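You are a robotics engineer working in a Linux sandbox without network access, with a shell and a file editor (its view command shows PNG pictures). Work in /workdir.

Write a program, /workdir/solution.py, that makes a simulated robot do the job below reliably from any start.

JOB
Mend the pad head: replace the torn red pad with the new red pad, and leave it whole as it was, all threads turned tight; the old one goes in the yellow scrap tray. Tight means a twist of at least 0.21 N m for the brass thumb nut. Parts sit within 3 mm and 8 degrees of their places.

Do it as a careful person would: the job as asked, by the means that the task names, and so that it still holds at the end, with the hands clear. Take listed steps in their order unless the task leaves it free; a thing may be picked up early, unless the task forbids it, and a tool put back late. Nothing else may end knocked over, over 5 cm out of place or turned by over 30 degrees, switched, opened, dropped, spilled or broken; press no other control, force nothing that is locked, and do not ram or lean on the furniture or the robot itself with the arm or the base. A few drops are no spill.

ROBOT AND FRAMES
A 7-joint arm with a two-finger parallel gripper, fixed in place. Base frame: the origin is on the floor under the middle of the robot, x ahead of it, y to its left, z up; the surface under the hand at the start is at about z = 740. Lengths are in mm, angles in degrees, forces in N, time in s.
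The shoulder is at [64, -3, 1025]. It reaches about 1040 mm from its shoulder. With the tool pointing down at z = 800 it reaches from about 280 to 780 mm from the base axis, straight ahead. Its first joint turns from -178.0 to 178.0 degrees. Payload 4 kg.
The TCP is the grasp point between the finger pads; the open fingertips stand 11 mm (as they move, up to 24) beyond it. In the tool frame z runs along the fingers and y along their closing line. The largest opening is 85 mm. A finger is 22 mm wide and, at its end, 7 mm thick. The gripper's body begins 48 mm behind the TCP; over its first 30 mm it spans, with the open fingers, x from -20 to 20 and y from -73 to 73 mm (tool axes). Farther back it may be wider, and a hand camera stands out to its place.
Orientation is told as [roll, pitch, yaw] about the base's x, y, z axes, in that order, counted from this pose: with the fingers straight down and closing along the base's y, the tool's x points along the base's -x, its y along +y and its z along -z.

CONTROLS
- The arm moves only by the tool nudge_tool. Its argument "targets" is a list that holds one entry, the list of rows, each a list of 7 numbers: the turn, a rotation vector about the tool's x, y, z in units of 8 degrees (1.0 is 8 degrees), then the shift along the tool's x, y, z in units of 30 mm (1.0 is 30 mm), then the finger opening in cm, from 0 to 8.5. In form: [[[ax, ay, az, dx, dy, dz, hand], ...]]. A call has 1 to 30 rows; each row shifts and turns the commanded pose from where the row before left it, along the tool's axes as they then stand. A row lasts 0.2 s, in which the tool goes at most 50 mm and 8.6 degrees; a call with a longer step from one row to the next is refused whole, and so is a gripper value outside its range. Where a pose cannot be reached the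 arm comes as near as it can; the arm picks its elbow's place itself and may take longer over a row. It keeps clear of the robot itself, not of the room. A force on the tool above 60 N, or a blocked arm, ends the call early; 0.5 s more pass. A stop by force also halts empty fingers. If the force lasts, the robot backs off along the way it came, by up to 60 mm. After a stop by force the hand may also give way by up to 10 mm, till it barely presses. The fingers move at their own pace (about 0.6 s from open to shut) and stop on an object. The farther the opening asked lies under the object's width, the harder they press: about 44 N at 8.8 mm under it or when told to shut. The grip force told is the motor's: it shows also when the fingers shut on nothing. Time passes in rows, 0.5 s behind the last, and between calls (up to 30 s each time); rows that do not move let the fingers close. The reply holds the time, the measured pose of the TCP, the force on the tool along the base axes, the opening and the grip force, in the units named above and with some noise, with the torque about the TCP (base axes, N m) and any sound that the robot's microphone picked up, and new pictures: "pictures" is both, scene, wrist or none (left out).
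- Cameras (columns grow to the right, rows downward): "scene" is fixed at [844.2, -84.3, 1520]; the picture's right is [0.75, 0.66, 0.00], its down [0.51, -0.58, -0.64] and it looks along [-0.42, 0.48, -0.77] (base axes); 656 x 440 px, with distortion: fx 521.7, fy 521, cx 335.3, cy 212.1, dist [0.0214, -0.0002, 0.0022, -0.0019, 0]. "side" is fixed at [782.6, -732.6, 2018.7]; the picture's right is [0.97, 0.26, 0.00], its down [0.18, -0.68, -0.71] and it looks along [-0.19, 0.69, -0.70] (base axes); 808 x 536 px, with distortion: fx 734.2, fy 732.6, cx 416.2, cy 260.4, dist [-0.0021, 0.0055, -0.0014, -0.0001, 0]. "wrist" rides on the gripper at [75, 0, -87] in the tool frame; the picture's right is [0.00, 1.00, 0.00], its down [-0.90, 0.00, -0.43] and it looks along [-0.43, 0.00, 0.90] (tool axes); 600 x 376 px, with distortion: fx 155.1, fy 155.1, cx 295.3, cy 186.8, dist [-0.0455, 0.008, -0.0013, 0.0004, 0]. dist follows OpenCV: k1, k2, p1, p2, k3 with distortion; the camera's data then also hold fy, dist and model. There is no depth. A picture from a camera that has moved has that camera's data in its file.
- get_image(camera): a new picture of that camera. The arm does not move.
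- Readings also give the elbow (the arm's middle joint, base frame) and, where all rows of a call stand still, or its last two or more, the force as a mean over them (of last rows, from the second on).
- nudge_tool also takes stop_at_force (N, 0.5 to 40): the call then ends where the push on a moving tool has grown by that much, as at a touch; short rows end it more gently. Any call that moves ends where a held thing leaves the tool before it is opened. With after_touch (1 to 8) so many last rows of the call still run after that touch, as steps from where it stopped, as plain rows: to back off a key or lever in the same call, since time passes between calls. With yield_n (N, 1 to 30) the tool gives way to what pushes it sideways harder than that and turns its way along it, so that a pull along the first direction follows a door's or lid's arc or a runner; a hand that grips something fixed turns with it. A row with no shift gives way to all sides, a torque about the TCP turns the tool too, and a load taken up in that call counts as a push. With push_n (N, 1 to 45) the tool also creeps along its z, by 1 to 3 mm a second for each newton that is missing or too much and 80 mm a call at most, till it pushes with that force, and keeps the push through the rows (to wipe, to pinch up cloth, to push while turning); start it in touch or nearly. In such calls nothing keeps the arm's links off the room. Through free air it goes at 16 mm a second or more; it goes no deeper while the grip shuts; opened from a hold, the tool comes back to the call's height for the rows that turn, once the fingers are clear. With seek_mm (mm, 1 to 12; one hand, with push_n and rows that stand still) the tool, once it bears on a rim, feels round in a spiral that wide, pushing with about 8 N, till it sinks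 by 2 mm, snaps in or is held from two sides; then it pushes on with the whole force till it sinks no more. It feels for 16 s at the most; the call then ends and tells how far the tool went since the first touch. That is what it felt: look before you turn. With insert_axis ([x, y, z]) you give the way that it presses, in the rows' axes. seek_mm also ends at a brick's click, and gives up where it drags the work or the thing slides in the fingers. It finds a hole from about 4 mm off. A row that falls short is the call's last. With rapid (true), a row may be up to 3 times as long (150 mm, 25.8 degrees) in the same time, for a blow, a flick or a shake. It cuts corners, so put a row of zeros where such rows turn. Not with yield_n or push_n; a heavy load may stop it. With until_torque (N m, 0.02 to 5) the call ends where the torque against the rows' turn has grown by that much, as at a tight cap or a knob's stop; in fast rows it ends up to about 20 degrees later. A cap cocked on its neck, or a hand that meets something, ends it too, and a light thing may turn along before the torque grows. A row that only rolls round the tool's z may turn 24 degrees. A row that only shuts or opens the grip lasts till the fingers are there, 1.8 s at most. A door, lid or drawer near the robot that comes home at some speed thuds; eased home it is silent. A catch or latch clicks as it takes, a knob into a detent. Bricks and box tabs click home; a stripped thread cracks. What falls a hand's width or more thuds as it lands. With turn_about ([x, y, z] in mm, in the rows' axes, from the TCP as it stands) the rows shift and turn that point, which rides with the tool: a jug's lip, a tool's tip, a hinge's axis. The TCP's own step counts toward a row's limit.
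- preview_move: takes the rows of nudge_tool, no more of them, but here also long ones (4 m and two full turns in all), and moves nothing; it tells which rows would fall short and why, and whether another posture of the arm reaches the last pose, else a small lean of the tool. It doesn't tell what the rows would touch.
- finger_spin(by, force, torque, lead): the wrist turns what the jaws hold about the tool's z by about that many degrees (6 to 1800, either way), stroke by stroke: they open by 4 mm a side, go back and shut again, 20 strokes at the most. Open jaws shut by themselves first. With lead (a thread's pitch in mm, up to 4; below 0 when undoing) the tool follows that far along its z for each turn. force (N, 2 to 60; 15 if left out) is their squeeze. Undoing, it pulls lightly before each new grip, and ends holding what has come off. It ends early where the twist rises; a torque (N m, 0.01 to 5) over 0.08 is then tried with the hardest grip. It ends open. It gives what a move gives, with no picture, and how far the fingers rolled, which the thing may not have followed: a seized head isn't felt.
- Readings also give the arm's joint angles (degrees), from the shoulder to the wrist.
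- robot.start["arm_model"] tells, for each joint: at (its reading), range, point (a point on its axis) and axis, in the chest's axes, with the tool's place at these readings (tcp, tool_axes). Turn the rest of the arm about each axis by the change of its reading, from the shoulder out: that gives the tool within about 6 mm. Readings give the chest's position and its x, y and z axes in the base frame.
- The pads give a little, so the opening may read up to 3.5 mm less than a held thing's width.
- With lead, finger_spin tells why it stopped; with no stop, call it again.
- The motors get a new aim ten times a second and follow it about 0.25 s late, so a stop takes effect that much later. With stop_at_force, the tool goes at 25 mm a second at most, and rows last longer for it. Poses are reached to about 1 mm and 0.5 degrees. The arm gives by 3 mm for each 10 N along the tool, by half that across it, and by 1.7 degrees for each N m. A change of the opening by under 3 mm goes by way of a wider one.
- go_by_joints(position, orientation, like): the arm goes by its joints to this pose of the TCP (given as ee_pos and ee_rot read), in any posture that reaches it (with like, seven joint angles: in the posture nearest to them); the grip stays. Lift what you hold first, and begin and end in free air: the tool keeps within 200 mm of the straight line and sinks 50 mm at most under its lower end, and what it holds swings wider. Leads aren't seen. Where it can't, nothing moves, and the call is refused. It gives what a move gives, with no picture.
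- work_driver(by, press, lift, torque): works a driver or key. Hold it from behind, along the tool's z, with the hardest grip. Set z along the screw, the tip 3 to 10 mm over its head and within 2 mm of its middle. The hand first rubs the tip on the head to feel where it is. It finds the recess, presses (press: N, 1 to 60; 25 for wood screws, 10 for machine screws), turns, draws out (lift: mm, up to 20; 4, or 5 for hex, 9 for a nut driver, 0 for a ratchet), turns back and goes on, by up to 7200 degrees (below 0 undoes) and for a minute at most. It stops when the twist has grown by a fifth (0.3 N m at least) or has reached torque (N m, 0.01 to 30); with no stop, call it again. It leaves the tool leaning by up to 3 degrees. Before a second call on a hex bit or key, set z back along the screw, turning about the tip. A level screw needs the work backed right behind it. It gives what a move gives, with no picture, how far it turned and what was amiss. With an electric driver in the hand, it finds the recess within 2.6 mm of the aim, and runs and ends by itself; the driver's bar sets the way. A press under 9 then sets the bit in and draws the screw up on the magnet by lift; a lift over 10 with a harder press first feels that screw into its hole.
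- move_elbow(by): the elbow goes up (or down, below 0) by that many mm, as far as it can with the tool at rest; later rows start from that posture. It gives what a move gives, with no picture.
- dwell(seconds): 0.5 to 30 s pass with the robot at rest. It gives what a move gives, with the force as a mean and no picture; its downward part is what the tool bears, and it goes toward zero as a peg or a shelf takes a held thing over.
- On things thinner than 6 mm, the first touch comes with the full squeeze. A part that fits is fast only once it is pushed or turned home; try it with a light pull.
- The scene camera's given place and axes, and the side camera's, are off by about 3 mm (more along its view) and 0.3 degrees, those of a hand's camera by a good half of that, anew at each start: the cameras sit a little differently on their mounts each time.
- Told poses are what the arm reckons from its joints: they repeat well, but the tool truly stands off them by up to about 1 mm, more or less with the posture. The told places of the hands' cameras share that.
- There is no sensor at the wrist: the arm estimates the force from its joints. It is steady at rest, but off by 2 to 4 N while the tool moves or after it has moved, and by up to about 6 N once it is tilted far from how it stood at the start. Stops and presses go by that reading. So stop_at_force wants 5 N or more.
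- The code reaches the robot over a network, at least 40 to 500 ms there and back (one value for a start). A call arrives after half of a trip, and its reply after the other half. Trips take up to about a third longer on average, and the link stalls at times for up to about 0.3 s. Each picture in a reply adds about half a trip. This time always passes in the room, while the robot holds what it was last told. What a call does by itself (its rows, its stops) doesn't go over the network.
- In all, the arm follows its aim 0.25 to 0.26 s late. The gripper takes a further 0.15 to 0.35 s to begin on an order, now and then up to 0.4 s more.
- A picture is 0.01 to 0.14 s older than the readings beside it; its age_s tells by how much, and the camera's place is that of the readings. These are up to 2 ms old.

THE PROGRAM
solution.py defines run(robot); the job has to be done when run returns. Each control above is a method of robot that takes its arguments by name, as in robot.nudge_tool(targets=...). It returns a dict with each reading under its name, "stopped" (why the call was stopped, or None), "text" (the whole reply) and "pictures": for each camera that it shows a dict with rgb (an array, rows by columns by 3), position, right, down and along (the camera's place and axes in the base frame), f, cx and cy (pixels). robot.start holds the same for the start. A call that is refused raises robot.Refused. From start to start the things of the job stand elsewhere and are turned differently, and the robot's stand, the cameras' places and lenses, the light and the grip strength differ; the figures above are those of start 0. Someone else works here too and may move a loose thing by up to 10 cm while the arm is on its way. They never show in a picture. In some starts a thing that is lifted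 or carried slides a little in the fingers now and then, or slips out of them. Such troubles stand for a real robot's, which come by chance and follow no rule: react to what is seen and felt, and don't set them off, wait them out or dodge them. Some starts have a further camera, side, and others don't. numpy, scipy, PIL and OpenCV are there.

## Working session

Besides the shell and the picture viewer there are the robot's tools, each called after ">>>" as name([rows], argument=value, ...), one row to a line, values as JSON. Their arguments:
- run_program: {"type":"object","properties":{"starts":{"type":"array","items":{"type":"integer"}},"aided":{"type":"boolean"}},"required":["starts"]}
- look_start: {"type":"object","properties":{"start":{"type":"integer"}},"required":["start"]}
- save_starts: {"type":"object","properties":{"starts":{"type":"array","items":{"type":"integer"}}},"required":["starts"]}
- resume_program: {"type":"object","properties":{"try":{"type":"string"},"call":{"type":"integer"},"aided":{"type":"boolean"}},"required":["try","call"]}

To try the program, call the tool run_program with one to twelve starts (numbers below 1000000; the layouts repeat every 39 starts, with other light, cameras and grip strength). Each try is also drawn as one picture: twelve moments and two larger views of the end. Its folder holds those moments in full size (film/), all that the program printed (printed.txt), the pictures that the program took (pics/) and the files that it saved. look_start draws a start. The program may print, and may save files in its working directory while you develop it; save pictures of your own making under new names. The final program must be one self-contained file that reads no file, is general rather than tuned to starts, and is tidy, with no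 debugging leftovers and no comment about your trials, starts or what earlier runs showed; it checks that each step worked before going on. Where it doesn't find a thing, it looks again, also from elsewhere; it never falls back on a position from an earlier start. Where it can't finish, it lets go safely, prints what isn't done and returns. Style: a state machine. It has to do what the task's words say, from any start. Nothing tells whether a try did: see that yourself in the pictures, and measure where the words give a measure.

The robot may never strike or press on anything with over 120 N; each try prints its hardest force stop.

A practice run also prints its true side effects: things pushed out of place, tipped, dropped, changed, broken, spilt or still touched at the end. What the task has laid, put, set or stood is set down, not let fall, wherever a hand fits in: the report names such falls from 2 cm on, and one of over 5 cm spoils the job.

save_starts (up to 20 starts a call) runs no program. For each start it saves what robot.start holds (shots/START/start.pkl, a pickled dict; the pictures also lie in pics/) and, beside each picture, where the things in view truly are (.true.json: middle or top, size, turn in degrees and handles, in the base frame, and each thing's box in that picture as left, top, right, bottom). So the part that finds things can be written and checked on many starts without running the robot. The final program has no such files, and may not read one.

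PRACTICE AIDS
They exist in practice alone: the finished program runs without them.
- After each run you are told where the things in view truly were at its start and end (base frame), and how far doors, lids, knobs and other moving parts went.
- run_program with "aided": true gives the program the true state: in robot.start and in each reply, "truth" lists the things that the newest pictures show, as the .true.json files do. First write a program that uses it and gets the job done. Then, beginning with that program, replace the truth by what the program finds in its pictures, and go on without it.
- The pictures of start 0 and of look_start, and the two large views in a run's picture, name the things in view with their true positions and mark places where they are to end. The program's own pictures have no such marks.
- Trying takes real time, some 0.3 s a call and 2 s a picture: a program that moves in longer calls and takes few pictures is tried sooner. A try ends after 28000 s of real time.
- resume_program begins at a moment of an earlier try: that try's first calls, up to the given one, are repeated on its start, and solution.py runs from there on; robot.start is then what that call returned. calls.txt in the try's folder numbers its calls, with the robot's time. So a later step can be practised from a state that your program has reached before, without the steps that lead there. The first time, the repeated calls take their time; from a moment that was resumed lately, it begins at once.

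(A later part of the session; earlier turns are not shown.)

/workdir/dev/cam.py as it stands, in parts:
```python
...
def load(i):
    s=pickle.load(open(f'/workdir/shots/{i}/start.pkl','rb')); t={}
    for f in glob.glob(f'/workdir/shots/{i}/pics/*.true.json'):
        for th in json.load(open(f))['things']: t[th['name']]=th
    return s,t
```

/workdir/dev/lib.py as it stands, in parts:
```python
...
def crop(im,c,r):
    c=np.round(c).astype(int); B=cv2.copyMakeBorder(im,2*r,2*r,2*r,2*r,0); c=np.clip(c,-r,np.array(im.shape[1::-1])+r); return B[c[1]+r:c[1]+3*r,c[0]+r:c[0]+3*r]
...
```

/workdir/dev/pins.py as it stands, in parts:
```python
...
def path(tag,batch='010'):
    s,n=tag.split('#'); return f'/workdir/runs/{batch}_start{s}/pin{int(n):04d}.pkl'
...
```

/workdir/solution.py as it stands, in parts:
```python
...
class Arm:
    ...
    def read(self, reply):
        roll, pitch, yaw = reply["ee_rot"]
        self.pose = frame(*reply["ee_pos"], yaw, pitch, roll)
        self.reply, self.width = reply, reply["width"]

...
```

View /workdir/runs/040_start178/film.png

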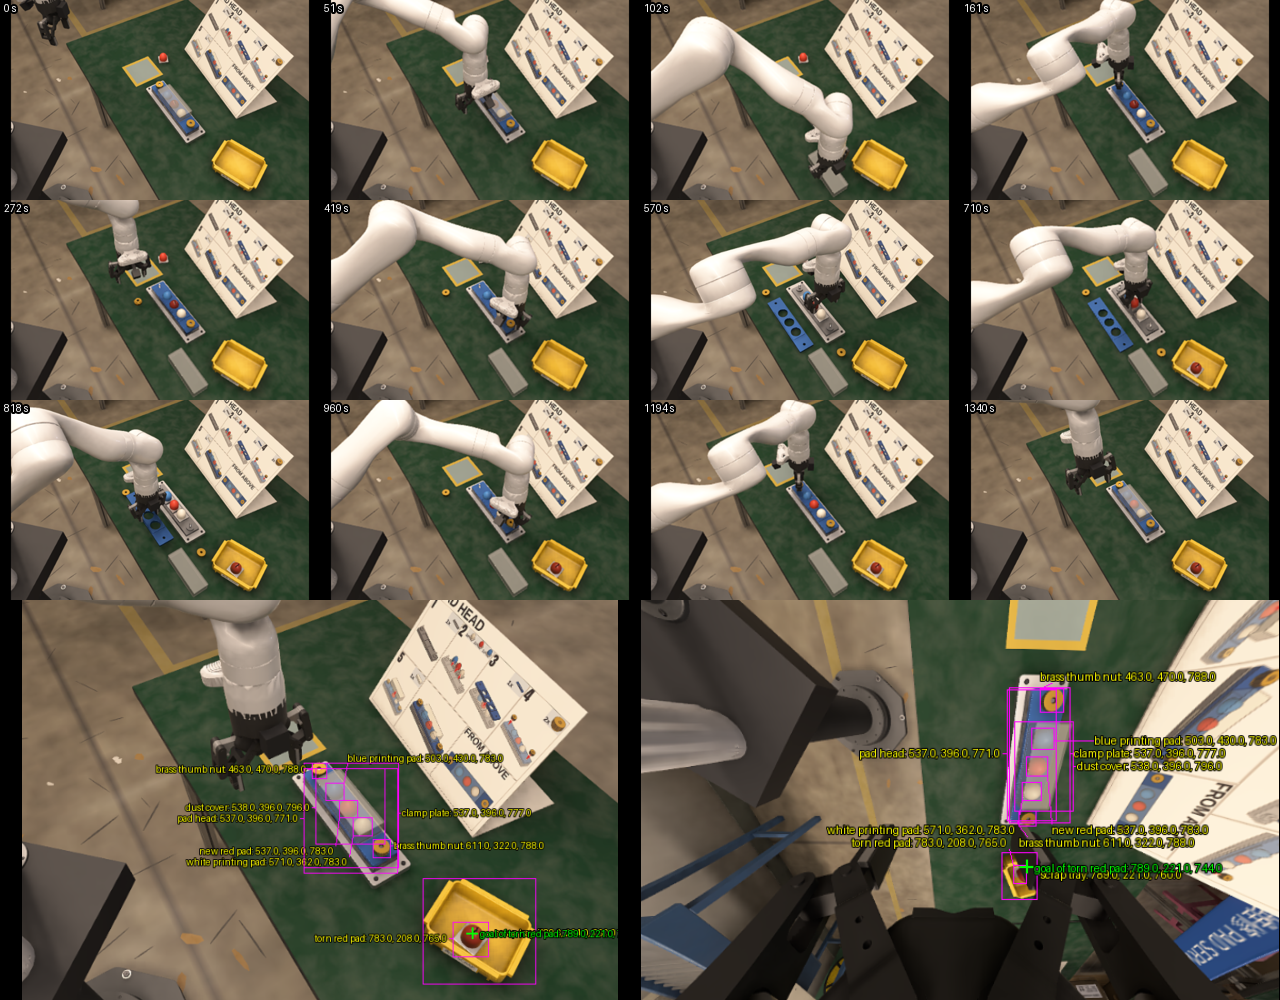

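View /workdir/runs/040_start181/film.png

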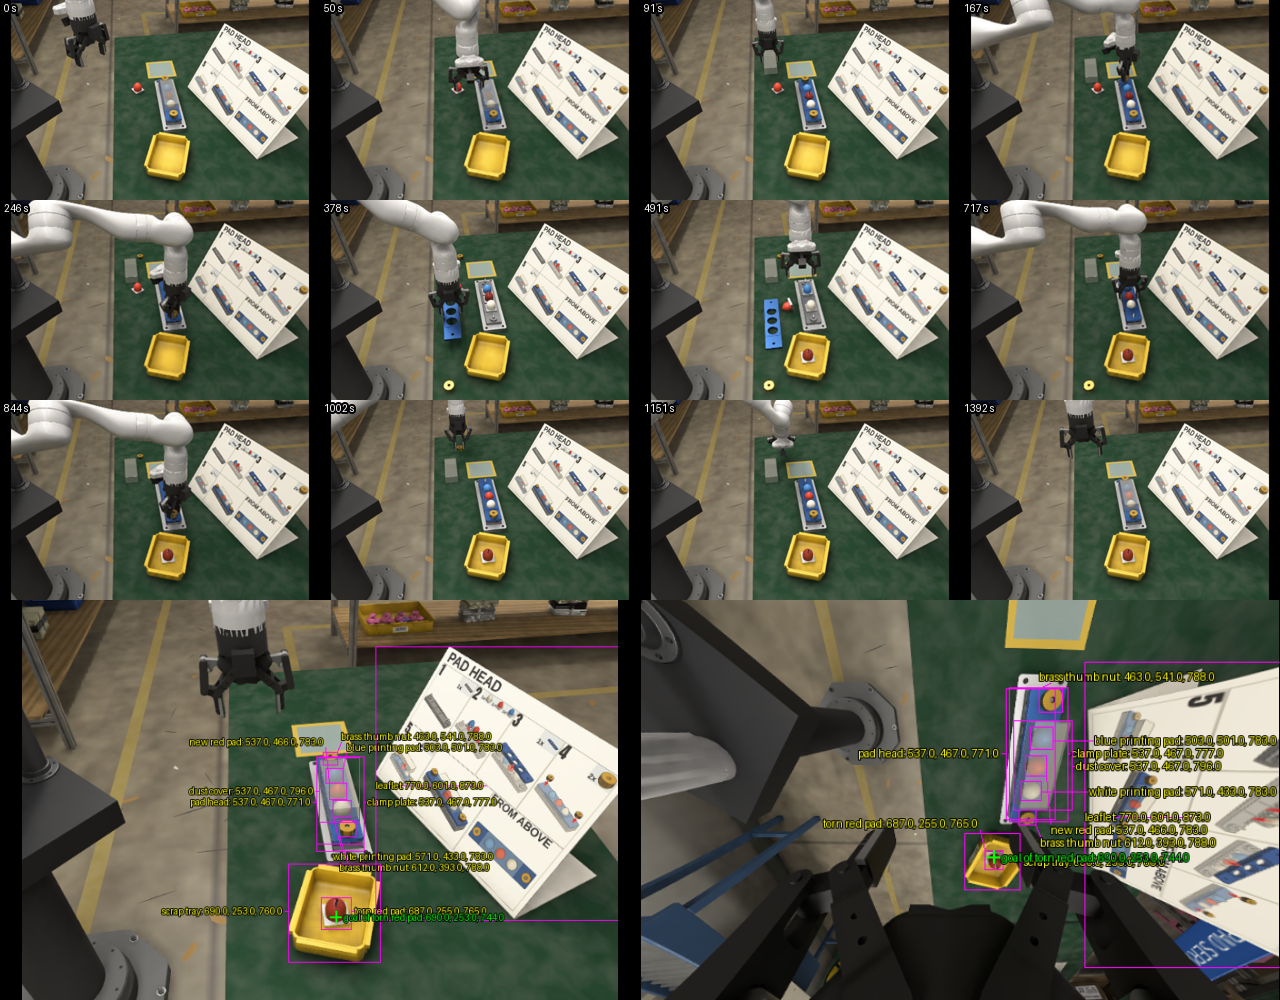

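View /workdir/runs/040_start180/film.png

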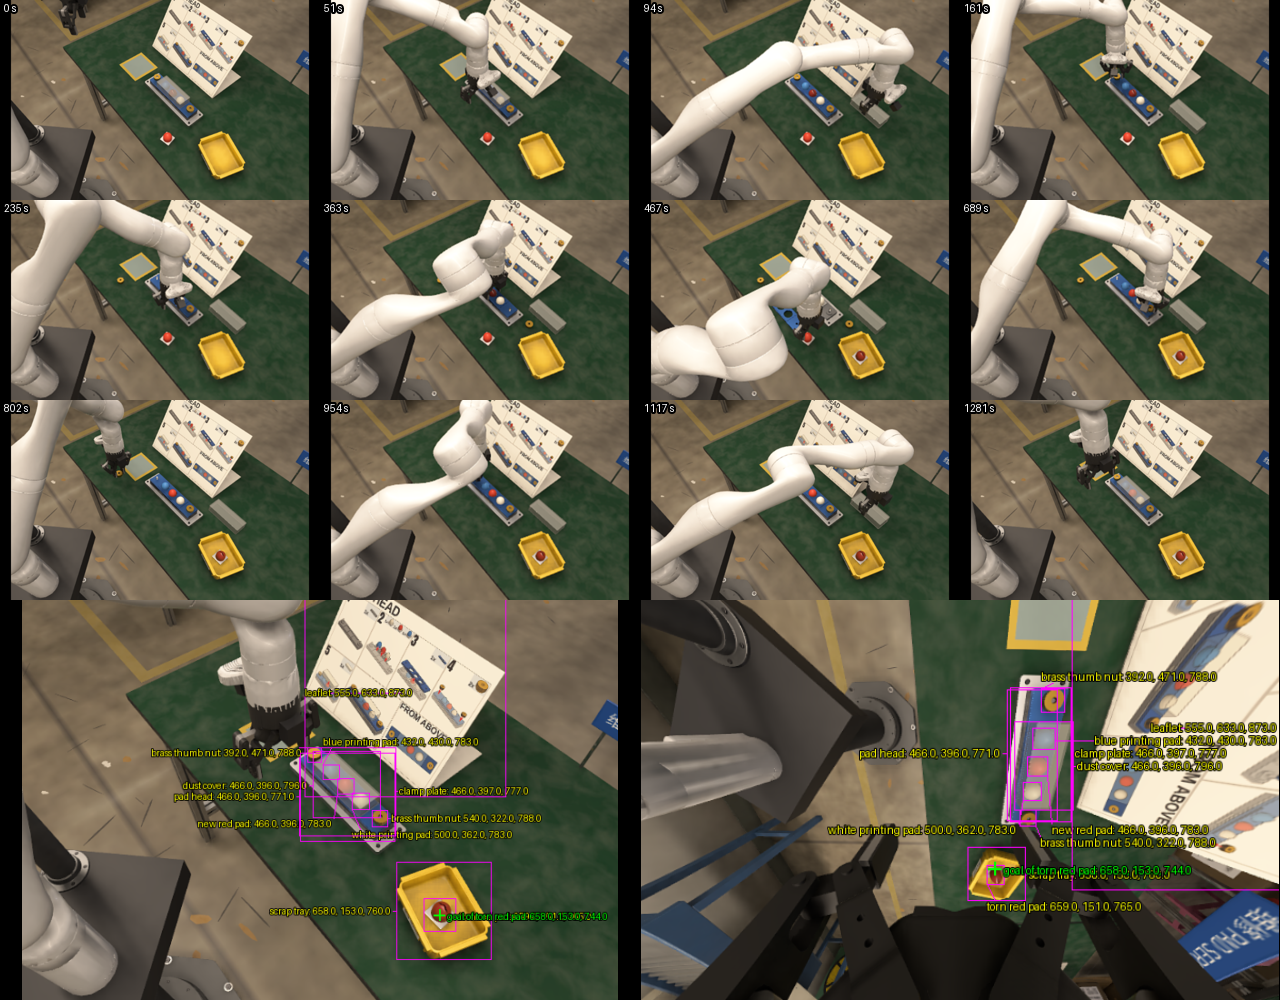

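```bash
cd /workdir; sed -n 1045,1340p solution.py
```

```text
# ---------------------------------------------------------------- the job

# How far an edge fit may shift and turn a pose.
FLAT, TUMBLED, IN_HAND = (5, 5, 0, 0, 0, 10), (5, 5, 4, 8, 8, 10), (4, 1, 3, 2, 8, 4)
CAMERA_ERROR = (2, 2, 3, 0.17, 0.17, 0.17)

# How a part lies that has tipped off its seat, ever farther: aside, higher and rolled.
TIPPED_OFF = ((8, 1, 4), (18, 5, 20), (10, 15, 53), (28, 5, 60), (45, -15, 35))

STROKE, LOOSE_JAWS, TIGHT_TWIST = 286.0, 39.0, 0.38

State = enum.Enum("State", "POSTURE SURVEY MEASURE PLAN NEXT FIND_TORN LOCATE PICK UNSCREW TURN_OVER LIFT "
                           "PARK SCRAP FIT SCREW TIGHTEN CHECK RECOVER GIVE_UP RETREAT END")


class Job:
    """The state machine: each state is the method of its name, which gives the next state.

    `moves` lists what is left to do, each entry a part and the state that puts it down.
    """

    MOST_TRIES = 12

    def __init__(self, robot):
        self.robot = robot
        self.arm = Arm(robot)
        self.eyes = Eyes(self.arm)
        self.bench = Bench(self.arm)
        self.tray = self.cover = self.plate = self.new_pad = self.torn_pad = None
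        self.nuts, self.pads, self.moves = [], [], None
        self.tries, self.regrips, self.true_hold, self.trouble = 0, 0, False, None

    @property
    def part(self):
        return self.moves[0][0]

    @property
    def destination(self):
        return self.moves[0][1]

    def run(self, state=State.POSTURE):
        while state is not State.END:
            try:
                state = getattr(self, state.name.lower())()
            except (Setback, self.robot.Refused) as trouble:
                self.trouble = str(trouble)
                self.tries += 1
                state = {State.GIVE_UP: State.RETREAT, State.RETREAT: State.END}.get(
                    state, State.RECOVER if self.tries < self.MOST_TRIES else State.GIVE_UP)
        self.report()

    def report(self):
        goals = {State.PARK: "taken off", State.SCRAP: "put in the tray", State.FIT: "fitted"}
        if self.moves is None:
            print(f"Not done: nothing was taken apart, because {self.trouble}.")
        elif self.moves:
            print(f"Stopped, because {self.trouble}. Not done:",
                  "; ".join(f"{part.name} not {goals[goal]}" for part, goal in self.moves))
        else:
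            print("Done: the new pad is in, both nuts are tight, the cover is on, the torn pad is in the tray.")

    # ------------------------------------------------------------ shared steps

    def travel(self, goal, opening=None):
        self.arm.opening = opening or self.arm.opening
        self.arm.follow(self.bench.route(goal))

    def look(self, target, *offsets, height=112):
        """Wrist views of a place; each offset is along and across the hand, and its turn from the head's."""
        if not self.arm.load:
            self.arm.opening = 85
        views = []
        for offset in offsets:
            with contextlib.suppress(OutOfReach):
                self.travel(self.bench.viewpoint(target, height, *offset))
            views.append(self.eyes.wrist())
        return views

    def look_closely(self, pose):
        """Four near views of a part; they differ from try to try."""
        turn = (0, 0, -110, -40, -160)[self.tries % 5]
        return self.look(pose[:3, 3], (10, 0, turn - 80), (115, 0, turn), (60, -70, turn), (0, 0, turn),
                         height=105 + np.clip(pose[2, 3] - self.bench.table, 0, 50) / 2)

    def review(self, views):
        """Finds those loose things again that are seen not to lie where they were."""
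        for thing in self.bench.others(self.part):
            if (thing is self.tray or thing.shape.grips) and self.bench.lies_flat(thing.pose):
                finder = self.bench.finder(thing.shape, views, thing)
                before = finder.quality(thing.pose)
                if before < (0.7 if thing is self.tray else -0.1):
                    pose = finder.search(spots_round(thing.pose[:3, 3], 220))
                    if finder.quality(pose) > max(before + 0.2, 0.4):
                        thing.pose = thing.twin_near(pose, thing.pose)

    def locate_tray(self):
        tray = self.tray
        views = self.eyes.fixed() + self.look(tray.pose[:3, 3], (40, -70), (110, 0))
        self.review(views)
        tray.pose = self.bench.finder(TRAY, views, tray).polish(tray.pose[None])

    def likely_places(self, part):
        """Where a part was last known, then whatever looks most like it in ever wider views."""
        yield part.pose
        for centre, radius in ((part.pose[:3, 3], 200), (self.bench.head.pose[:3, 3], 600)):
            views = self.look(centre, (50 - radius / 2, -80), (50 + radius / 3, -20), height=220)
            views += self.eyes.fixed()
            self.review(views)
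            finder, spots = self.bench.finder(part.shape, views, part), self.bench.table_spots(centre, radius)
            for _ in range(2):
                if not len(spots):
                    break
                guess = max((finder.search(spots, tumbled) for tumbled in (False, True)), key=finder.quality)
                spots = spots[np.linalg.norm(spots - guess[:2, 3], axis=1) > 110]
                yield guess

    def pinpoint(self, part, views, near):
        """The pose of a part that lies near the given one, and how well its edges and colours bear that out."""
        bench = self.bench
        finder = bench.finder(part.shape, views, part)
        pivot = frame(z=part.height / 2)
        lookalikes = [thing for thing in bench.others(part) if thing.is_round and part.is_round]

        def fitted(guess):
            pose, support, _ = fit_edges(part.shape, views, guess, TUMBLED)
            flat = bench.lies_flat(pose)
            if flat:
                pose, support, _ = fit_edges(part.shape, views, levelled(pose, bench.table), FLAT, spans=(3, 1.5))
            mistaken = any(thing.gap_to([(pose @ pivot)[:3, 3]]) < 3 for thing in lookalikes)
            if mistaken or tilt_of(pose) > part.shape.steepest:
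                return 0.0, pose, 0.0
            sunk = max(bench.table - 2 - place(pose, np.vstack(part.shape.bodies))[:, 2].min(), 0)
            likelihood = 0.05 * (flat - sunk - tilt_of(pose) / 180)
            return support + 0.5 * finder.quality(pose) + likelihood, pose, support

        def best():
            return max(fits, key=lambda fit: fit[0])

        def further_guesses():
            for side, (aside, rise, roll) in itertools.product((-1, 1), TIPPED_OFF):
                yield part.seat @ pivot @ frame(0, side * aside, rise, roll=-side * roll) @ inverse(pivot)
            for pose, roll in itertools.product([best()[1]] + found[1:], (-22, 22)):
                middle = np.r_[(pose @ pivot)[:2, 3], (part.seat @ pivot)[2, 3]]
                yield frame(*middle, bearing(pose[:, 0]), roll=roll) @ inverse(pivot)
            for rest, yaw in itertools.product(part.shape.rests[1:2], range(0, 360, 30)):
                yield frame(*(best()[1] @ pivot)[:3, 3], yaw, rest) @ inverse(pivot)
            for share in (-0.2, 0.2, -0.1, 0.1):
                yield best()[1] @ frame(x=share * finder.size)
            for step in finder.random.normal(size=(24, 6)) * (10, 10, 4, 4, 2, 5):
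                yield shifted(levelled(near), (0, 0, min(part.seat[2, 3] + 4 - near[2, 3], 0))) @ motion(step)
            for step in finder.random.normal(size=(16, 6)) * TUMBLED:
                yield best()[1] @ pivot @ motion(step) @ inverse(pivot)

        spots = spots_round(near[:3, 3], 50 + finder.size / 2, 5)
        found = [finder.search(spots, tumbled, yaw_of(near) + np.array([-spread, spread]))
                 for tumbled, spread in ((False, 180), (True, 180), (True, 180), (True, 12), (True, 12))]
        spins = [frame(yaw=spin) for spin in (range(0, 90, 22) if part.shape is PAD else (0,))]
        fits = [fitted(guess) for guess in [near, part.seat] + [pose @ spin for pose in found for spin in spins]]
        if 180 in part.shape.rests:
            fits += [fitted(part.upturned(fit[1])) for fit in fits]
        for guess in further_guesses():
            if best()[2] > 0.92:
                break
            fits.append(fitted(guess))
        score, pose, _ = best()
        if part.shape is COVER and (pose @ pivot)[2, 3] < bench.table + PLATE_TOP:
            lid = shell(LID * (0.94, 0.85, 1), 4)
            pose = max((pose, part.upturned(pose)), key=lambda way_up: dimmest(views, place(way_up, lid)))
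        if part.shape is PLATE and not shows_line(views, place(pose, BOSS_ENDS)):
            pose = fit_edges(PLATE, views, part.upturned(pose @ frame(z=-2)), TUMBLED, spans=(3, 1.5))[0]
        return part.twin_near(pose, part.pose), score

    def check_hold(self):
        """Looks at the held part, if it shows its top, and notes how it lies if it has slid in the fingers."""
        arm, part = self.arm, self.arm.load
        if max(tilt_of(arm.hold), tilt_of(part.pose)) > 60:
            return
        view = self.eyes.wrist(hide_load=False)
        pose, support, _ = fit_edges(part.shape, [view], part.pose, IN_HAND, spans=(3, 2, 1.5))
        if support < 0.6:
            guess = Finder(part.shape, [view], [], self.bench.table).polish(part.pose[None], True)
            fits = [fit_edges(part.shape, [view], start, IN_HAND, spans=(10, 6, 4, 2.5, 1.5))
                    for start in (part.pose, guess)]
            pose, support = max([(pose, support + 0.1)] + fits, key=lambda fit: fit[1])[:2]
        points = np.vstack([np.zeros((1, 3)), match_edges(view, part.shape, part.pose, 1)[0]])
        before, after = place(part.pose, points), place(pose, points)
        pixels = np.percentile(np.linalg.norm(view.project(after) - view.project(before), axis=1), 70)
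        if support > 0.35 and pixels > 1 and np.linalg.norm(after - before, axis=1).max() > part.shape.blur:
            arm.hold, self.true_hold = inverse(arm.pose) @ pose, False

    def take(self, part, grip):
        """Closes the fingers on a part and makes sure that they have it."""
        arm = self.arm
        arm.set_fingers(grip.width - grip.squeeze)
        if arm.reply["grip_force"] < 3 or not -4 < arm.width - grip.width < 3:
            raise Setback(f"the fingers didn't close on the {part.name}")

    def let_go(self):
        arm, part = self.arm, self.part
        arm.load = None
        arm.set_fingers(max(arm.width, arm.opening) + 14)
        arm.move(arm.aim @ part.standoff(arm.aim), 12)

    def draw_up(self, height):
        """Raises the held part gently, and lets it go if it sticks."""
        if self.arm.feel(raised(self.arm.aim, height), 13, 3):
            self.arm.move(raised(self.arm.aim, -1))
            self.let_go()
            raise Setback(f"the {self.part.name} is stuck")

    def set_down(self, pose):
        """Lowers the held part till it bears, and lets it go. Tells whether it bore where expected."""
        arm = self.arm
        goal = pose @ inverse(arm.hold)
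        arm.move(raised(goal, 22))
        if not (arm.feel(raised(goal, 5)) or arm.feel(raised(goal, -39), 6, 1.5)):
            raise Setback(f"nothing bears the {self.part.name}")
        as_expected = abs(arm.pose[2, 3] - goal[2, 3]) < 3
        self.let_go()
        return as_expected

    def must_regrip(self):
        """Whether the held part has to be put by and taken up more squarely first."""
        exacting = self.destination is State.FIT and self.regrips < 6
        return tilt_of(self.arm.hold) > 25 or (exacting and not self.true_hold)

    def is_in_tray(self, part):
        middle = place(inverse(self.tray.pose) @ part.pose, [(0, 0, part.height / 2)])[0]
        return bool((np.abs(middle) < (55, 40, 34)).all())

    def is_threaded(self, part):
        offset = step_between(part.seat, part.pose)
        return (part.shape is NUT and tilt_of(part.pose) < 20 and np.hypot(*offset[:2]) < 3
                and offset[2] < THREAD_START - PLATE_TOP + 2.5)

    def wound(self, nut, roll):
        """The hand's pose on a nut that sits on its stud, with the last joint at the given angle."""
        pose = raised(nut.seat, nut.pose[2, 3] - nut.seat[2, 3]) @ grasp_offset(NUT.grips[0])
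        return pose @ frame(yaw=roll - self.arm.roll_at(pose))

    def finish_move(self):
        self.moves.pop(0)
        return State.NEXT

    # ------------------------------------------------------------ getting to know the bench

    def posture(self):
        """Brings an arm that stands with its shoulder turned backward into its usual posture."""
        arm = self.arm
        if arm.reply["joint angles"][1] < 0:
            swing = arm.swing(arm.pose)
            pose = frame(*arm.shoulder[:2], self.bench.table + 380, swing) @ frame(360, yaw=-90)
            arm.move(shifted(arm.aim, (pose - arm.aim)[:3, 3]))
            arm.read(self.robot.go_by_joints(position=pose[:3, 3].tolist(), orientation=[0, 0, yaw_of(pose)],
                                             like=[swing, 10, 0, 80, 0, 90, 90]))
            arm.aim = arm.pose
        return State.SURVEY

    def survey(self):
        arm, bench = self.arm, self.bench
        bench.things.clear()
        views = [self.eyes.wrist()] + self.eyes.fixed()

        def find(name, shape, spots, least, **options):
            finder = bench.finder(shape, views)
            pose = finder.search(spots, **options)
            if finder.quality(pose) < least:
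                raise Setback(f"the {name} isn't seen")
            return bench.add(name, shape, pose)

        head = bench.head = find("pad head", HEAD, spots_round(arm.shoulder, 900), 0.15)
        head.pose = head.twin_near(head.pose, frame(yaw=arm.swing(head.pose) - 90))
        centre, facing = head.pose[:3, 3], yaw_of(head.pose)
        offsets = sorted([(-220, -100), (130, -100)], key=lambda o: distance(head.pose @ frame(*o), arm.pose))
        views += self.look(centre, *offsets, height=230 + 15 * self.tries)
        self.tray = find("scrap tray", TRAY, spots_round(centre, 550), 0.4)
        leaflet = find("leaflet", LEAFLET, spots_round(centre, 550), -1, yaws=(facing - 60, facing + 60))
        leaflet.pose = fit_edges(LEAFLET, views, leaflet.pose, (15, 15, 0, 0, 0, 4), spans=(16, 12, 8, 5, 3))[0]
        if bench.finder(LEAFLET, views, leaflet).quality(leaflet.pose) < 0.5:
            bench.things.remove(leaflet)
        self.new_pad = find("new pad", PAD, spots_round(centre, 600), 0.15)
        bench.map_free_room(views)
        return State.MEASURE

    def measure(self):
        """Finds the head's height by touching a nut, then its place and the wrist camera's own
        error from views with the hand turned both ways."""
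        arm, bench, head = self.arm, self.bench, self.bench.head
        views = self.look(head.pose[:3, 3], (130, 0), (-85, 0))
        head.pose = fit_edges(HEAD, views, head.pose, (8, 8, 4, 0, 0, 3), spans=(12, 9, 6, 4, 2))[0]
        touch = head.pose @ frame(STUDS[0], 0, PLATE_TOP + 16 + finger_reach(10))
        self.travel(raised(touch, 30), 10)
        arm.settle(raised(touch, 12), 1)
        if not arm.feel(raised(touch, -10), 6, 1.2) or abs(arm.pose[2, 3] - touch[2, 3]) > 8:
```

```bash
cd /workdir; sed -n 1340,1662p solution.py
```

```text
        if not arm.feel(raised(touch, -10), 6, 1.2) or abs(arm.pose[2, 3] - touch[2, 3]) > 8:
            raise Setback("the nut isn't felt where it is seen")
        arm.follow([arm.aim])
        bench.set_table(head.pose[2, 3] + arm.pose[2, 3] - touch[2, 3])
        head.pose = levelled(head.pose, bench.table)
        arm.move(raised(touch, 30))
        views += self.look(head.pose[:3, 3], (0, 0), (0, -75),
                           (0, 75, 180), (-85, 0, 180), (0, 0, 180), (130, 0, 180), height=98)
        fits = [fit_edges(HEAD, views, head.pose @ frame(x, y), (4, 4, 0, 0, 0, 2), CAMERA_ERROR,
                          spans=(12, 9, 7, 5, 3, 2, 1.5)) for x, y in spots_round(np.zeros(2), 4, 4)]
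        head.pose, support, correction = max(fits, key=lambda fit: fit[1])
        if support < 0.6:
            raise Setback("the pad head doesn't look as it should")
        self.eyes.correction = correction
        return State.PLAN

    def plan(self):
        bench, head = self.bench, self.bench.head.pose
        self.cover = bench.add("dust cover", COVER, head @ frame(z=PLATE_TOP))
        self.plate = bench.add("clamp plate", PLATE, head @ frame(z=PLATE_SEAT))
        self.nuts = [bench.add("thumb nut", NUT, head @ frame(x, 0, PLATE_TOP)) for x in STUDS]
        self.pads = [bench.add("pad", PAD, head @ frame(x, 0, PAD_SEAT)) for x in POCKETS]
        bench.head.shape = FIXTURE
        self.torn_pad = self.pads[0]
        self.torn_pad.name = "torn pad"
        for part in (self.plate, self.cover, *self.nuts):
            part.spot = bench.find_spot(part, inverse(grasp_offset(part.shape.grips[0])))
        layers = [self.cover, *self.nuts, self.plate]
        self.moves = ([(part, State.PARK) for part in layers] + [(self.torn_pad, State.SCRAP)]
                      + [(part, State.FIT) for part in [self.new_pad] + layers[::-1]])
        return State.NEXT

    def next(self):
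        self.tries = self.regrips = 0
        if not self.moves:
            return State.RETREAT
        return {self.torn_pad: State.FIND_TORN, self.new_pad: State.LOCATE}.get(self.part, State.PICK)

    def find_torn(self):
        """Sees which pocket of the open head holds the red pad."""
        views = self.look(self.bench.head.pose[:3, 3], (60, 0))
        seats = np.array([pad.seat for pad in self.pads])
        redness = Finder(PAD, views, [], self.bench.table).rate(seats)
        for pad, seat in zip(self.pads, seats[np.argsort(-redness)]):
            pad.pose = pad.seat = seat
        self.new_pad.seat = self.torn_pad.seat
        self.locate_tray()
        return State.PICK

    def locate(self):
        """Looks closely wherever the part may be, till it is seen beyond doubt; else takes the best sighting."""
        part, sightings = self.part, []
        for guess in self.likely_places(part):
            pose, score = self.pinpoint(part, self.look_closely(guess), guess)
            if score > 0.65 and np.linalg.norm((pose - guess)[:2, 3]) > 45:
                pose, score = self.pinpoint(part, self.look_closely(pose), pose)
            sightings.append((score, pose))
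            if score > 0.8:
                break
        score, pose = max(sightings, key=lambda sighting: sighting[0])
        if score < 0.6:
            self.tries += 2
            raise Setback(f"the {part.name} isn't seen")
        part.pose = pose
        if part.is_round and self.tray.gap_to(place(pose, part.skin)) < 15:
            self.locate_tray()
        return self.finish_move() if self.destination is State.SCRAP and self.is_in_tray(part) else State.PICK

    # ------------------------------------------------------------ taking a part up

    def pick(self):
        arm, bench, part = self.arm, self.bench, self.part
        if self.is_threaded(part):
            return State.UNSCREW
        if part is self.plate and bench.lies_flat(part.upturned(part.pose)) and bench.page_turn(part, part.pose):
            return State.TURN_OVER
        if part is self.plate and abs(part.pose[2, 1]) > 0.76:
            part.pose = part.stood_up()  # It leans on something; the closing fingers will stand it up.
        grasp = bench.best_grasp(part, max(self.tries - 2 * bench.lies_flat(part.pose), 0))
        standoff = part.standoff(part.pose @ grasp.offset)
        self.travel(part.pose @ grasp.offset @ standoff, grasp.opening)
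        if not part.is_seated(part.pose) and tilt_of(part.pose) < 60:
            pose, support, _ = fit_edges(part.shape, [self.eyes.wrist()], part.pose, FLAT)
            if support < 0.45 or distance(pose, part.pose) > 6:
                raise Setback(f"the {part.name} isn't where it was")
            part.pose = pose
        goal = part.pose @ grasp.offset
        arm.trim()
        arm.settle(goal @ standoff @ frame(z=-6), 1)
        if arm.feel(goal @ frame(z=2)):
            raise Setback(f"the fingers met something at the {part.name}")
        arm.follow([arm.aim])
        arm.trim()
        arm.move(goal)
        self.take(part, grasp.grip)
        flat = bench.lies_flat(part.pose)
        if flat:
            part.pose = fit_edges(part.shape, [self.eyes.wrist()], part.pose, FLAT, spans=(3, 2, 1.5))[0]
        if part.is_round:
            part.pose = part.twin_near(part.pose, arm.pose)
        arm.load, arm.hold = part, inverse(arm.pose) @ part.pose
        self.true_hold = flat and grasp.grip is part.shape.grips[0] and np.linalg.norm(grasp.offset[:2, 3]) < 1
        return State.LIFT

    def unscrew(self):
        """Undoes a nut stroke by stroke, till it follows a light pull."""
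        arm, nut, grip = self.arm, self.part, NUT.grips[0]
        goal = self.wound(nut, -STROKE / 2)
        self.travel(raised(goal, 28), LOOSE_JAWS + 6)
        arm.trim()
        if arm.feel(raised(goal, 2)):
            raise Setback("the fingers met something at the nut")
        arm.settle(goal)
        self.take(nut, grip)
        for _ in range(14):
            arm.stroke(grip.width - grip.squeeze, STROKE, LEAD * STROKE / 360)
            rest, height = arm.aim, arm.pose[2, 3]
            nut.pose = arm.pose @ inverse(grasp_offset(grip))
            if nut.pose[2, 3] > self.bench.table + THREAD_START - 2:
                arm.move(raised(rest, 3))
                if arm.pose[2, 3] > height + 1.4:
                    arm.load, arm.hold = nut, inverse(grasp_offset(grip))
                    self.true_hold = False
                    return State.LIFT
                arm.move(rest)
            arm.stroke(LOOSE_JAWS, -STROKE)
        raise Setback("the nut doesn't come off")

    def turn_over(self):
        """Stands the upturned plate on its end and lays it down the other way; it swivels in the fingers."""
        arm, plate = self.arm, self.plate
        up, down = self.bench.page_turn(plate, plate.pose)
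        self.travel(up[0] @ frame(z=40), 74)
        arm.trim()
        if arm.feel(up[0] @ frame(z=1)):
            raise Setback("the fingers met something at the clamp plate")
        self.take(plate, PLATE.grips[0])
        arm.load, arm.hold = plate, inverse(arm.pose) @ plate.pose
        arm.follow(up + arm.line(raised(up[-1], 15), raised(down[0], 18), 20))
        if not arm.feel(raised(down[0], -8), 6, 1.5):
            raise Setback("the clamp plate doesn't stand on its end")
        arm.load, plate.pose = None, levelled(up[0] @ arm.hold @ frame(pitch=180), self.bench.table)
        arm.follow(down[1:])
        arm.feel(raised(arm.aim, -25), 6, 1.5)
        self.let_go()
        return State.LOCATE

    def lift(self):
        self.draw_up(self.part.shape.entry + 14)
        self.check_hold()
        return State.PARK if self.must_regrip() else self.destination

    # ------------------------------------------------------------ putting a part down

    def park(self):
        """Puts the held part by on the table, for later or to take it up better."""
        arm, bench, part = self.arm, self.bench, self.part
        for _ in range(3):
            spot = part.spot = bench.find_spot(part, arm.hold)
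            self.travel(raised(spot @ inverse(arm.hold), 48))
            self.check_hold()
            self.review([self.eyes.wrist()] + self.eyes.fixed())
            if (bench.gap(place(spot, part.skin)) > 18
                    and bench.hand_gap(raised(spot @ inverse(arm.hold), 5), arm.width + 14) > 3):
                break
        else:
            raise Setback(f"there is no free place for the {part.name}")
        if not self.set_down(spot):
            raise Setback(f"the {part.name} didn't come to rest as expected")
        on_edge = tilt_of(spot) > 30 and round(tilt_of(spot)) not in part.shape.rests
        if tilt_of(spot) < 80:
            part.pose = levelled(part.pose, bench.table)
            if self.destination is State.PARK and not on_edge:
                return self.finish_move()
        self.regrips += 1
        if self.regrips > 12:
            raise Setback(f"the {part.name} can't be taken up squarely")
        return State.LOCATE if on_edge else State.PICK

    def scrap(self):
        """Sets the torn pad down in the tray, after a last look at the tray from right above."""
        arm, bench, part, tray = self.arm, self.bench, self.part, self.tray
        self.review([self.eyes.wrist()] + self.eyes.fixed())
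        for _ in range(3):
            pose = bench.find_tray_place(tray, part, arm.hold)
            self.travel(raised(pose @ inverse(arm.hold), 44))
            if bench.finder(TRAY, [self.eyes.wrist()], tray).quality(tray.pose) > 0.7:
                break
            self.locate_tray()
        else:
            raise Setback("the scrap tray isn't where it was")
        self.set_down(pose)
        finder = bench.finder(PAD, self.look(pose[:3, 3], (0, 0), (90, 0)), part)
        part.pose = finder.polish(levelled(pose, bench.table + TRAY_FLOOR)[None], True)
        if finder.quality(part.pose) < 0.15 or not self.is_in_tray(part):
            raise Setback("the torn pad isn't seen in the tray")
        return self.finish_move()

    def fit(self):
        """Lowers the held part into its place, feeling round for it if it bears on the rim."""
        arm, part = self.arm, self.part
        seat = raised(part.seat, THREAD_START - PLATE_TOP) if part.shape is NUT else part.seat
        goal = seat @ inverse(arm.hold)
        entry = part.shape.entry
        self.travel(raised(goal, 44 if part in (self.plate, self.cover) else 20))
        self.check_hold()
        if self.must_regrip():
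            return State.PARK
        goal = seat @ inverse(arm.hold)
        arm.trim()
        arm.settle(raised(goal, arm.pose[2, 3] - goal[2, 3] - 3), 1)
        hanging = arm.reply["ft_force"][2]

        def is_home():
            arm.follow([arm.aim])
            return arm.pose[2, 3] - goal[2, 3] < 1.4

        touched = arm.feel(raised(goal, entry + 8))
        for _ in range(2):
            for height in (7, 5, 3.5, 2.5, 2, 1.5):
                if touched or arm.reply["ft_force"][2] > hanging + 7:
                    raise Setback(f"the {part.name} met something over its place")
                arm.move(raised(goal, entry + height))
                if arm.trim() and height < 4:
                    break
            arm.feel(raised(goal, entry - 3), 5, 0.8) or arm.feel(raised(goal, -3), 6, 1.2)
            if not is_home():
                arm.follow([arm.aim] * 3, push_n=8, seek_mm=3)
            if is_home():
                break
            self.draw_up(goal[2, 3] + entry + 8 - arm.aim[2, 3])
        else:
            raise Setback(f"the {part.name} doesn't go into its place")
        if part.shape is NUT:
            return State.SCREW
        self.let_go()
        return State.CHECK

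    def screw(self):
        """Spins the nut down most of its thread, with a grip that would slip before it does harm."""
        arm, nut, grip = self.arm, self.part, NUT.grips[0]
        arm.load = None
        arm.set_fingers(LOOSE_JAWS)
        travel = THREAD_START - PLATE_TOP
        nut.pose = raised(nut.seat, travel)
        arm.stroke(LOOSE_JAWS, STROKE / 2 - arm.roll_at(arm.aim))
        arm.settle(self.wound(nut, STROKE / 2), 3)
        sink = LEAD * STROKE / 360
        for count in range(int(travel / sink) - 1):
            push = 1.5 if count == 0 else 0.0
            if push:
                self.take(nut, grip)
                arm.move(raised(arm.aim, -push))
            arm.stroke(grip.width - 5.5, -STROKE, -sink)
            arm.stroke(LOOSE_JAWS, STROKE, push)
            nut.pose = raised(nut.pose, -sink)
        return State.TIGHTEN

    def tighten(self):
        arm, nut = self.arm, self.part
        arm.stroke(LOOSE_JAWS, 60 - arm.roll_at(arm.aim))
        for _ in range(4):
            nut.pose = raised(nut.seat, 1.5)
            arm.settle(self.wound(nut, arm.roll_at(arm.aim)), 3)
            arm.read(self.robot.finger_spin(by=720, force=20, torque=TIGHT_TWIST, lead=LEAD))
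            arm.aim, arm.opening = arm.pose, arm.width
            tight = "torque asked" in arm.reply["text"]
            if tight:
                break
        nut.pose = nut.seat
        arm.move(raised(arm.aim, 30), 12)
        if not tight:
            raise Setback("the nut doesn't get tight")
        return State.CHECK

    def check(self):
        """Sees from three sides whether the part sits in its place."""
        part = self.part
        pose, support, _ = fit_edges(part.shape, self.look_closely(part.seat), part.seat, (2, 2, 2, 2, 2, 2),
                                     spans=(4, 2.5, 1.5))
        if support < 0.4 or not part.is_seated(pose):
            raise Setback(f"the {part.name} doesn't sit in its place")
        part.pose, part.spot = part.seat, None
        return self.finish_move()

    # ------------------------------------------------------------ trouble, and the end

    def recover(self):
        """Backs off; then puts a held part by, looks for a lost one, or surveys from another side."""
        arm, bench = self.arm, self.bench
        if arm.load:
            self.draw_up(25)
            self.check_hold()
            return State.PARK
        arm.set_fingers(arm.width + 20)
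        arm.feel(arm.aim @ frame(z=np.clip(bench.table + 110 - arm.aim[2, 3], 0, 30)), 16)
        if self.moves is not None:
            return State.LOCATE
        swing = bearing(self.eyes.middle(bench.table) - arm.shoulder) + 8 * self.tries * (-1) ** self.tries
        self.travel(frame(*arm.shoulder[:2], bench.table + 300, swing) @ frame(420, yaw=-90))
        return State.SURVEY if self.tries < 5 else State.GIVE_UP

    def give_up(self):
        """Sets down whatever is held, on a free place if there is one."""
        arm = self.arm
        if arm.load:
            try:
                self.travel(raised(self.bench.find_spot(arm.load, arm.hold) @ inverse(arm.hold), 30))
            finally:
                arm.feel(raised(arm.aim, self.bench.table - arm.aim[2, 3]), 6, 2)
                self.let_go()
        return State.RETREAT

    def retreat(self):
        arm = self.arm
        arm.feel(raised(arm.aim, 20), 16)
        if self.moves is not None:
            self.travel(self.bench.viewpoint(self.bench.head.pose[:3, 3], 250, 0, -150), 85)
        return State.END


def run(robot):
    Job(robot).run()
```

```bash
cd /workdir; ls runs/040_start181/pics | head -20; ls runs/040_start181/pics | wc -l; cat runs/040_start181/pics/$(ls runs/040_start181/pics | grep wrist.json | sed -n 5p); echo; head -30 runs/040_start181/calls.txt; cat runs/040_start181/printed.txt
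```

```text
000_scene.json
000_scene.png
000_side.json
000_side.png
000_wrist.json
000_wrist.png
001_wrist.json
001_wrist.png
002_scene.json
002_scene.png
003_side.json
003_side.png
006_wrist.json
006_wrist.png
008_wrist.json
008_wrist.png
012_wrist.json
012_wrist.png
014_wrist.json
014_wrist.png
288
{"position": [575.5, 427.8, 939.0], "right": [0.7079, 0.7063, 0.0003], "down": [0.6376, -0.6392, 0.4299], "along": [0.3039, -0.3041, -0.9029], "f": 155.1, "cx": 295.3, "cy": 186.8, "fy": 155.1, "dist": [-0.0455, 0.008, -0.0013, 0.0004, 0], "model": "radial", "age_s": 0.12}
1 1.3 s nudge_tool
2 1.6 s get_image
3 1.8 s get_image
4 7.7 s nudge_tool
5 8.5 s nudge_tool
6 12.7 s nudge_tool
7 13.5 s nudge_tool
8 21.3 s nudge_tool
9 22.1 s nudge_tool
10 25.5 s nudge_tool
11 26.3 s nudge_tool
12 29.2 s nudge_tool
13 30.2 s nudge_tool
14 33.9 s nudge_tool
15 34.7 s nudge_tool
16 36.0 s nudge_tool
17 39.2 s nudge_tool
18 40.0 s nudge_tool
19 42.4 s nudge_tool
20 43.2 s nudge_tool
21 50.0 s nudge_tool
22 50.8 s nudge_tool
23 51.6 s nudge_tool
24 54.2 s nudge_tool
25 55.0 s nudge_tool
26 57.4 s nudge_tool
27 58.2 s nudge_tool
28 61.2 s nudge_tool
29 62.0 s nudge_tool
30 73.2 s nudge_tool
Done: the new pad is in, both nuts are tight, the cover is on, the torn pad is in the tray.
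```

```bash
cd /workdir; cat > dev/looks.py <<'EOF'
"""Lists the close looks (LOCATE / CHECK) of final runs, from the wrist pictures' camera data."""
import glob, json, os, sys
import numpy as np
for run in sorted(sum((glob.glob(f"runs/{b}_start*") for b in sys.argv[1:]), [])):
    times = {int(l.split()[0]): float(l.split()[1]) for l in open(run + "/calls.txt")}
    shots = []
    for f in sorted(glob.glob(run + "/pics/*_wrist.json")):
        d = json.load(open(f))
        right, along, down = map(np.array, (d["right"], d["along"], d["down"]))
        z = 0.903 * along - 0.43 * down
        x = np.cross(right, z)
        tcp = np.array(d["position"]) - 75 * x + 87 * z
        shots.append((int(os.path.basename(f)[:3]), tcp, np.degrees(np.arctan2(right[1], right[0]))))
    found, i = [], 0
    while i + 3 < len(shots):
        s = shots[i:i + 4]
        zs = [t[1][2] for t in s]
        turn = abs((s[0][2] - s[3][2] + 180) % 360 - 180)
        if 838 < np.median(zs) < 900 and np.ptp(zs) < 45 and 60 < np.linalg.norm((s[1][1] - s[3][1])[:2]) < 150 and 50 < np.linalg.norm((s[2][1] - s[3][1])[:2]) < 125 and np.linalg.norm((s[0][1] - s[3][1])[:2]) < 60 and turn > 25 and s[0][0] > 31:
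            found.append(s[3][0]); i += 4
        else:
            i += 1
    print(run[5:], len(shots), len(found), found)
EOF
python3 dev/looks.py 039 040
```

```text
039_start165 81 6 [216, 271, 306, 369, 432, 464]
039_start166 76 6 [213, 248, 285, 349, 408, 444]
039_start167 92 8 [217, 272, 308, 370, 430, 452, 461, 496]
039_start168 76 6 [214, 248, 284, 347, 410, 445]
039_start169 86 7 [212, 221, 280, 315, 377, 437, 473]
039_start170 92 8 [214, 271, 306, 368, 390, 398, 460, 496]
039_start171 82 6 [213, 273, 310, 373, 434, 466]
039_start172 76 6 [216, 252, 288, 352, 411, 443]
039_start173 76 6 [216, 252, 287, 351, 413, 449]
039_start174 87 7 [218, 256, 291, 353, 366, 425, 483]
039_start175 87 6 [218, 278, 315, 396, 457, 493]
039_start176 85 6 [158, 297, 333, 396, 456, 491]
040_start177 93 6 [211, 315, 350, 412, 474, 509]
040_start178 115 9 [114, 135, 153, 162, 357, 436, 494, 552, 606]
040_start179 82 6 [213, 273, 310, 371, 432, 464]
040_start180 115 8 [216, 253, 287, 348, 382, 391, 474, 581]
040_start181 118 12 [215, 240, 249, 319, 351, 414, 426, 435, 478, 487, 581, 616]
040_start182 90 7 [218, 231, 297, 334, 394, 451, 485]
040_start183 82 6 [219, 280, 317, 377, 440, 476]
040_start184 88 6 [215, 295, 332, 390, 450, 486]
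040_start185 108 8 [213, 281, 339, 352, 360, 443, 506, 561]
040_start186 97 8 [215, 272, 285, 293, 351, 413, 474, 508]
040_start187 81 5 [275, 312, 375, 438, 474]
040_start188 101 8 [215, 293, 305, 314, 370, 433, 494, 529]
```

```bash
cd /workdir; cat > /tmp/m.py <<'EOF'
from PIL import Image, ImageDraw
cases=[("039_start167",452),("039_start169",212),("039_start170",390),("039_start174",366),("040_start178",114),("040_start178",153),("040_start180",382),("040_start181",240),("040_start181",426),("040_start181",478),("040_start182",231),("040_start185",352),("040_start186",285),("040_start188",305)]
W,H=420,300
out=Image.new("RGB",(W*4,H*4))
for k,(r,c) in enumerate(cases):
    im=Image.open(f"runs/{r}/pics/{c:03d}_wrist.png").crop((120,20,470,270)).resize((W,H),Image.LANCZOS)
    ImageDraw.Draw(im).text((4,4),f"{r} #{c}",fill=(255,255,0))
    out.paste(im,(k%4*W,k//4*H))
out.save("/tmp/extra_looks.png")
EOF
python3 /tmp/m.py
```

```text
(no output)
```

View /tmp/extra_looks.png

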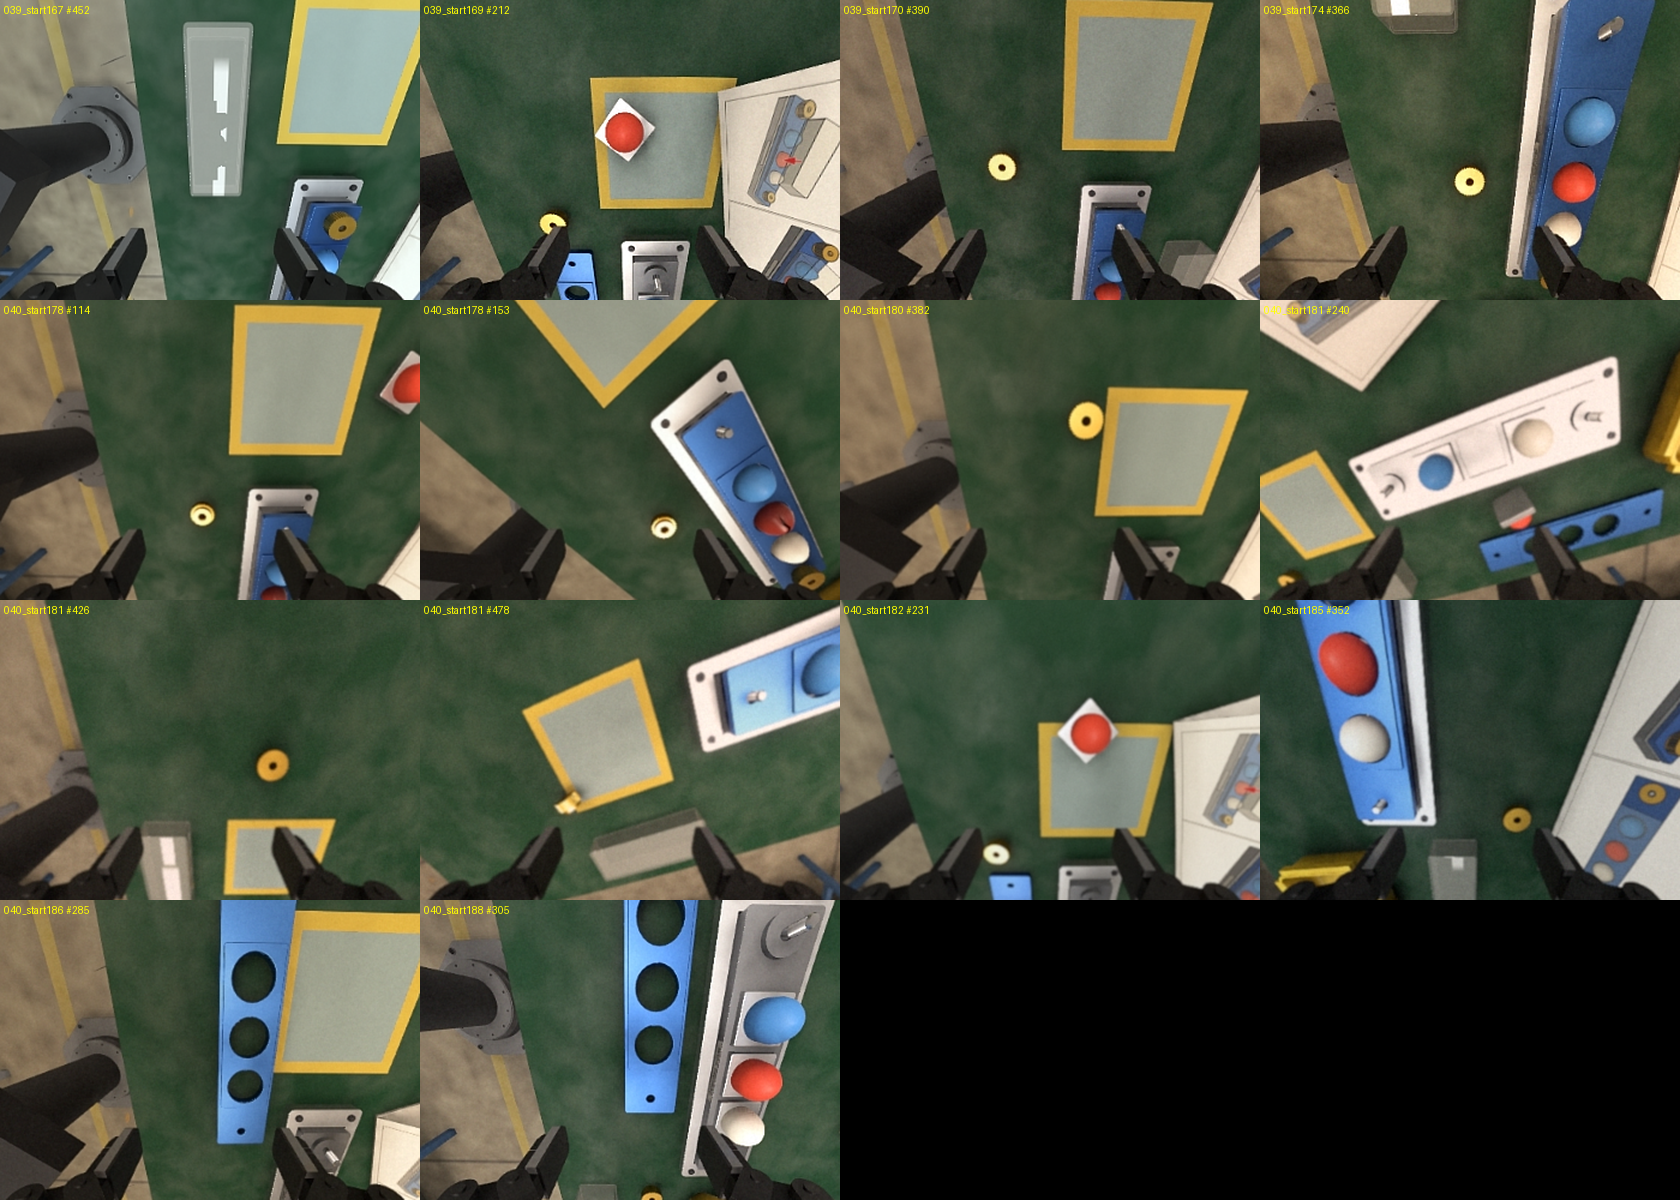

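```bash
cd /workdir; cmp solution.py runs/040_start188/solution.py && cmp solution.py runs/039_start165/solution.py && echo "solution.py is the file that ran"; python3 -c "import ast;ast.parse(open('solution.py').read());print('parses')"; grep -c -E "truth|pickle|open\(|imwrite|\.save\(" solution.py
```

```text
solution.py is the file that ran
parses
0
```

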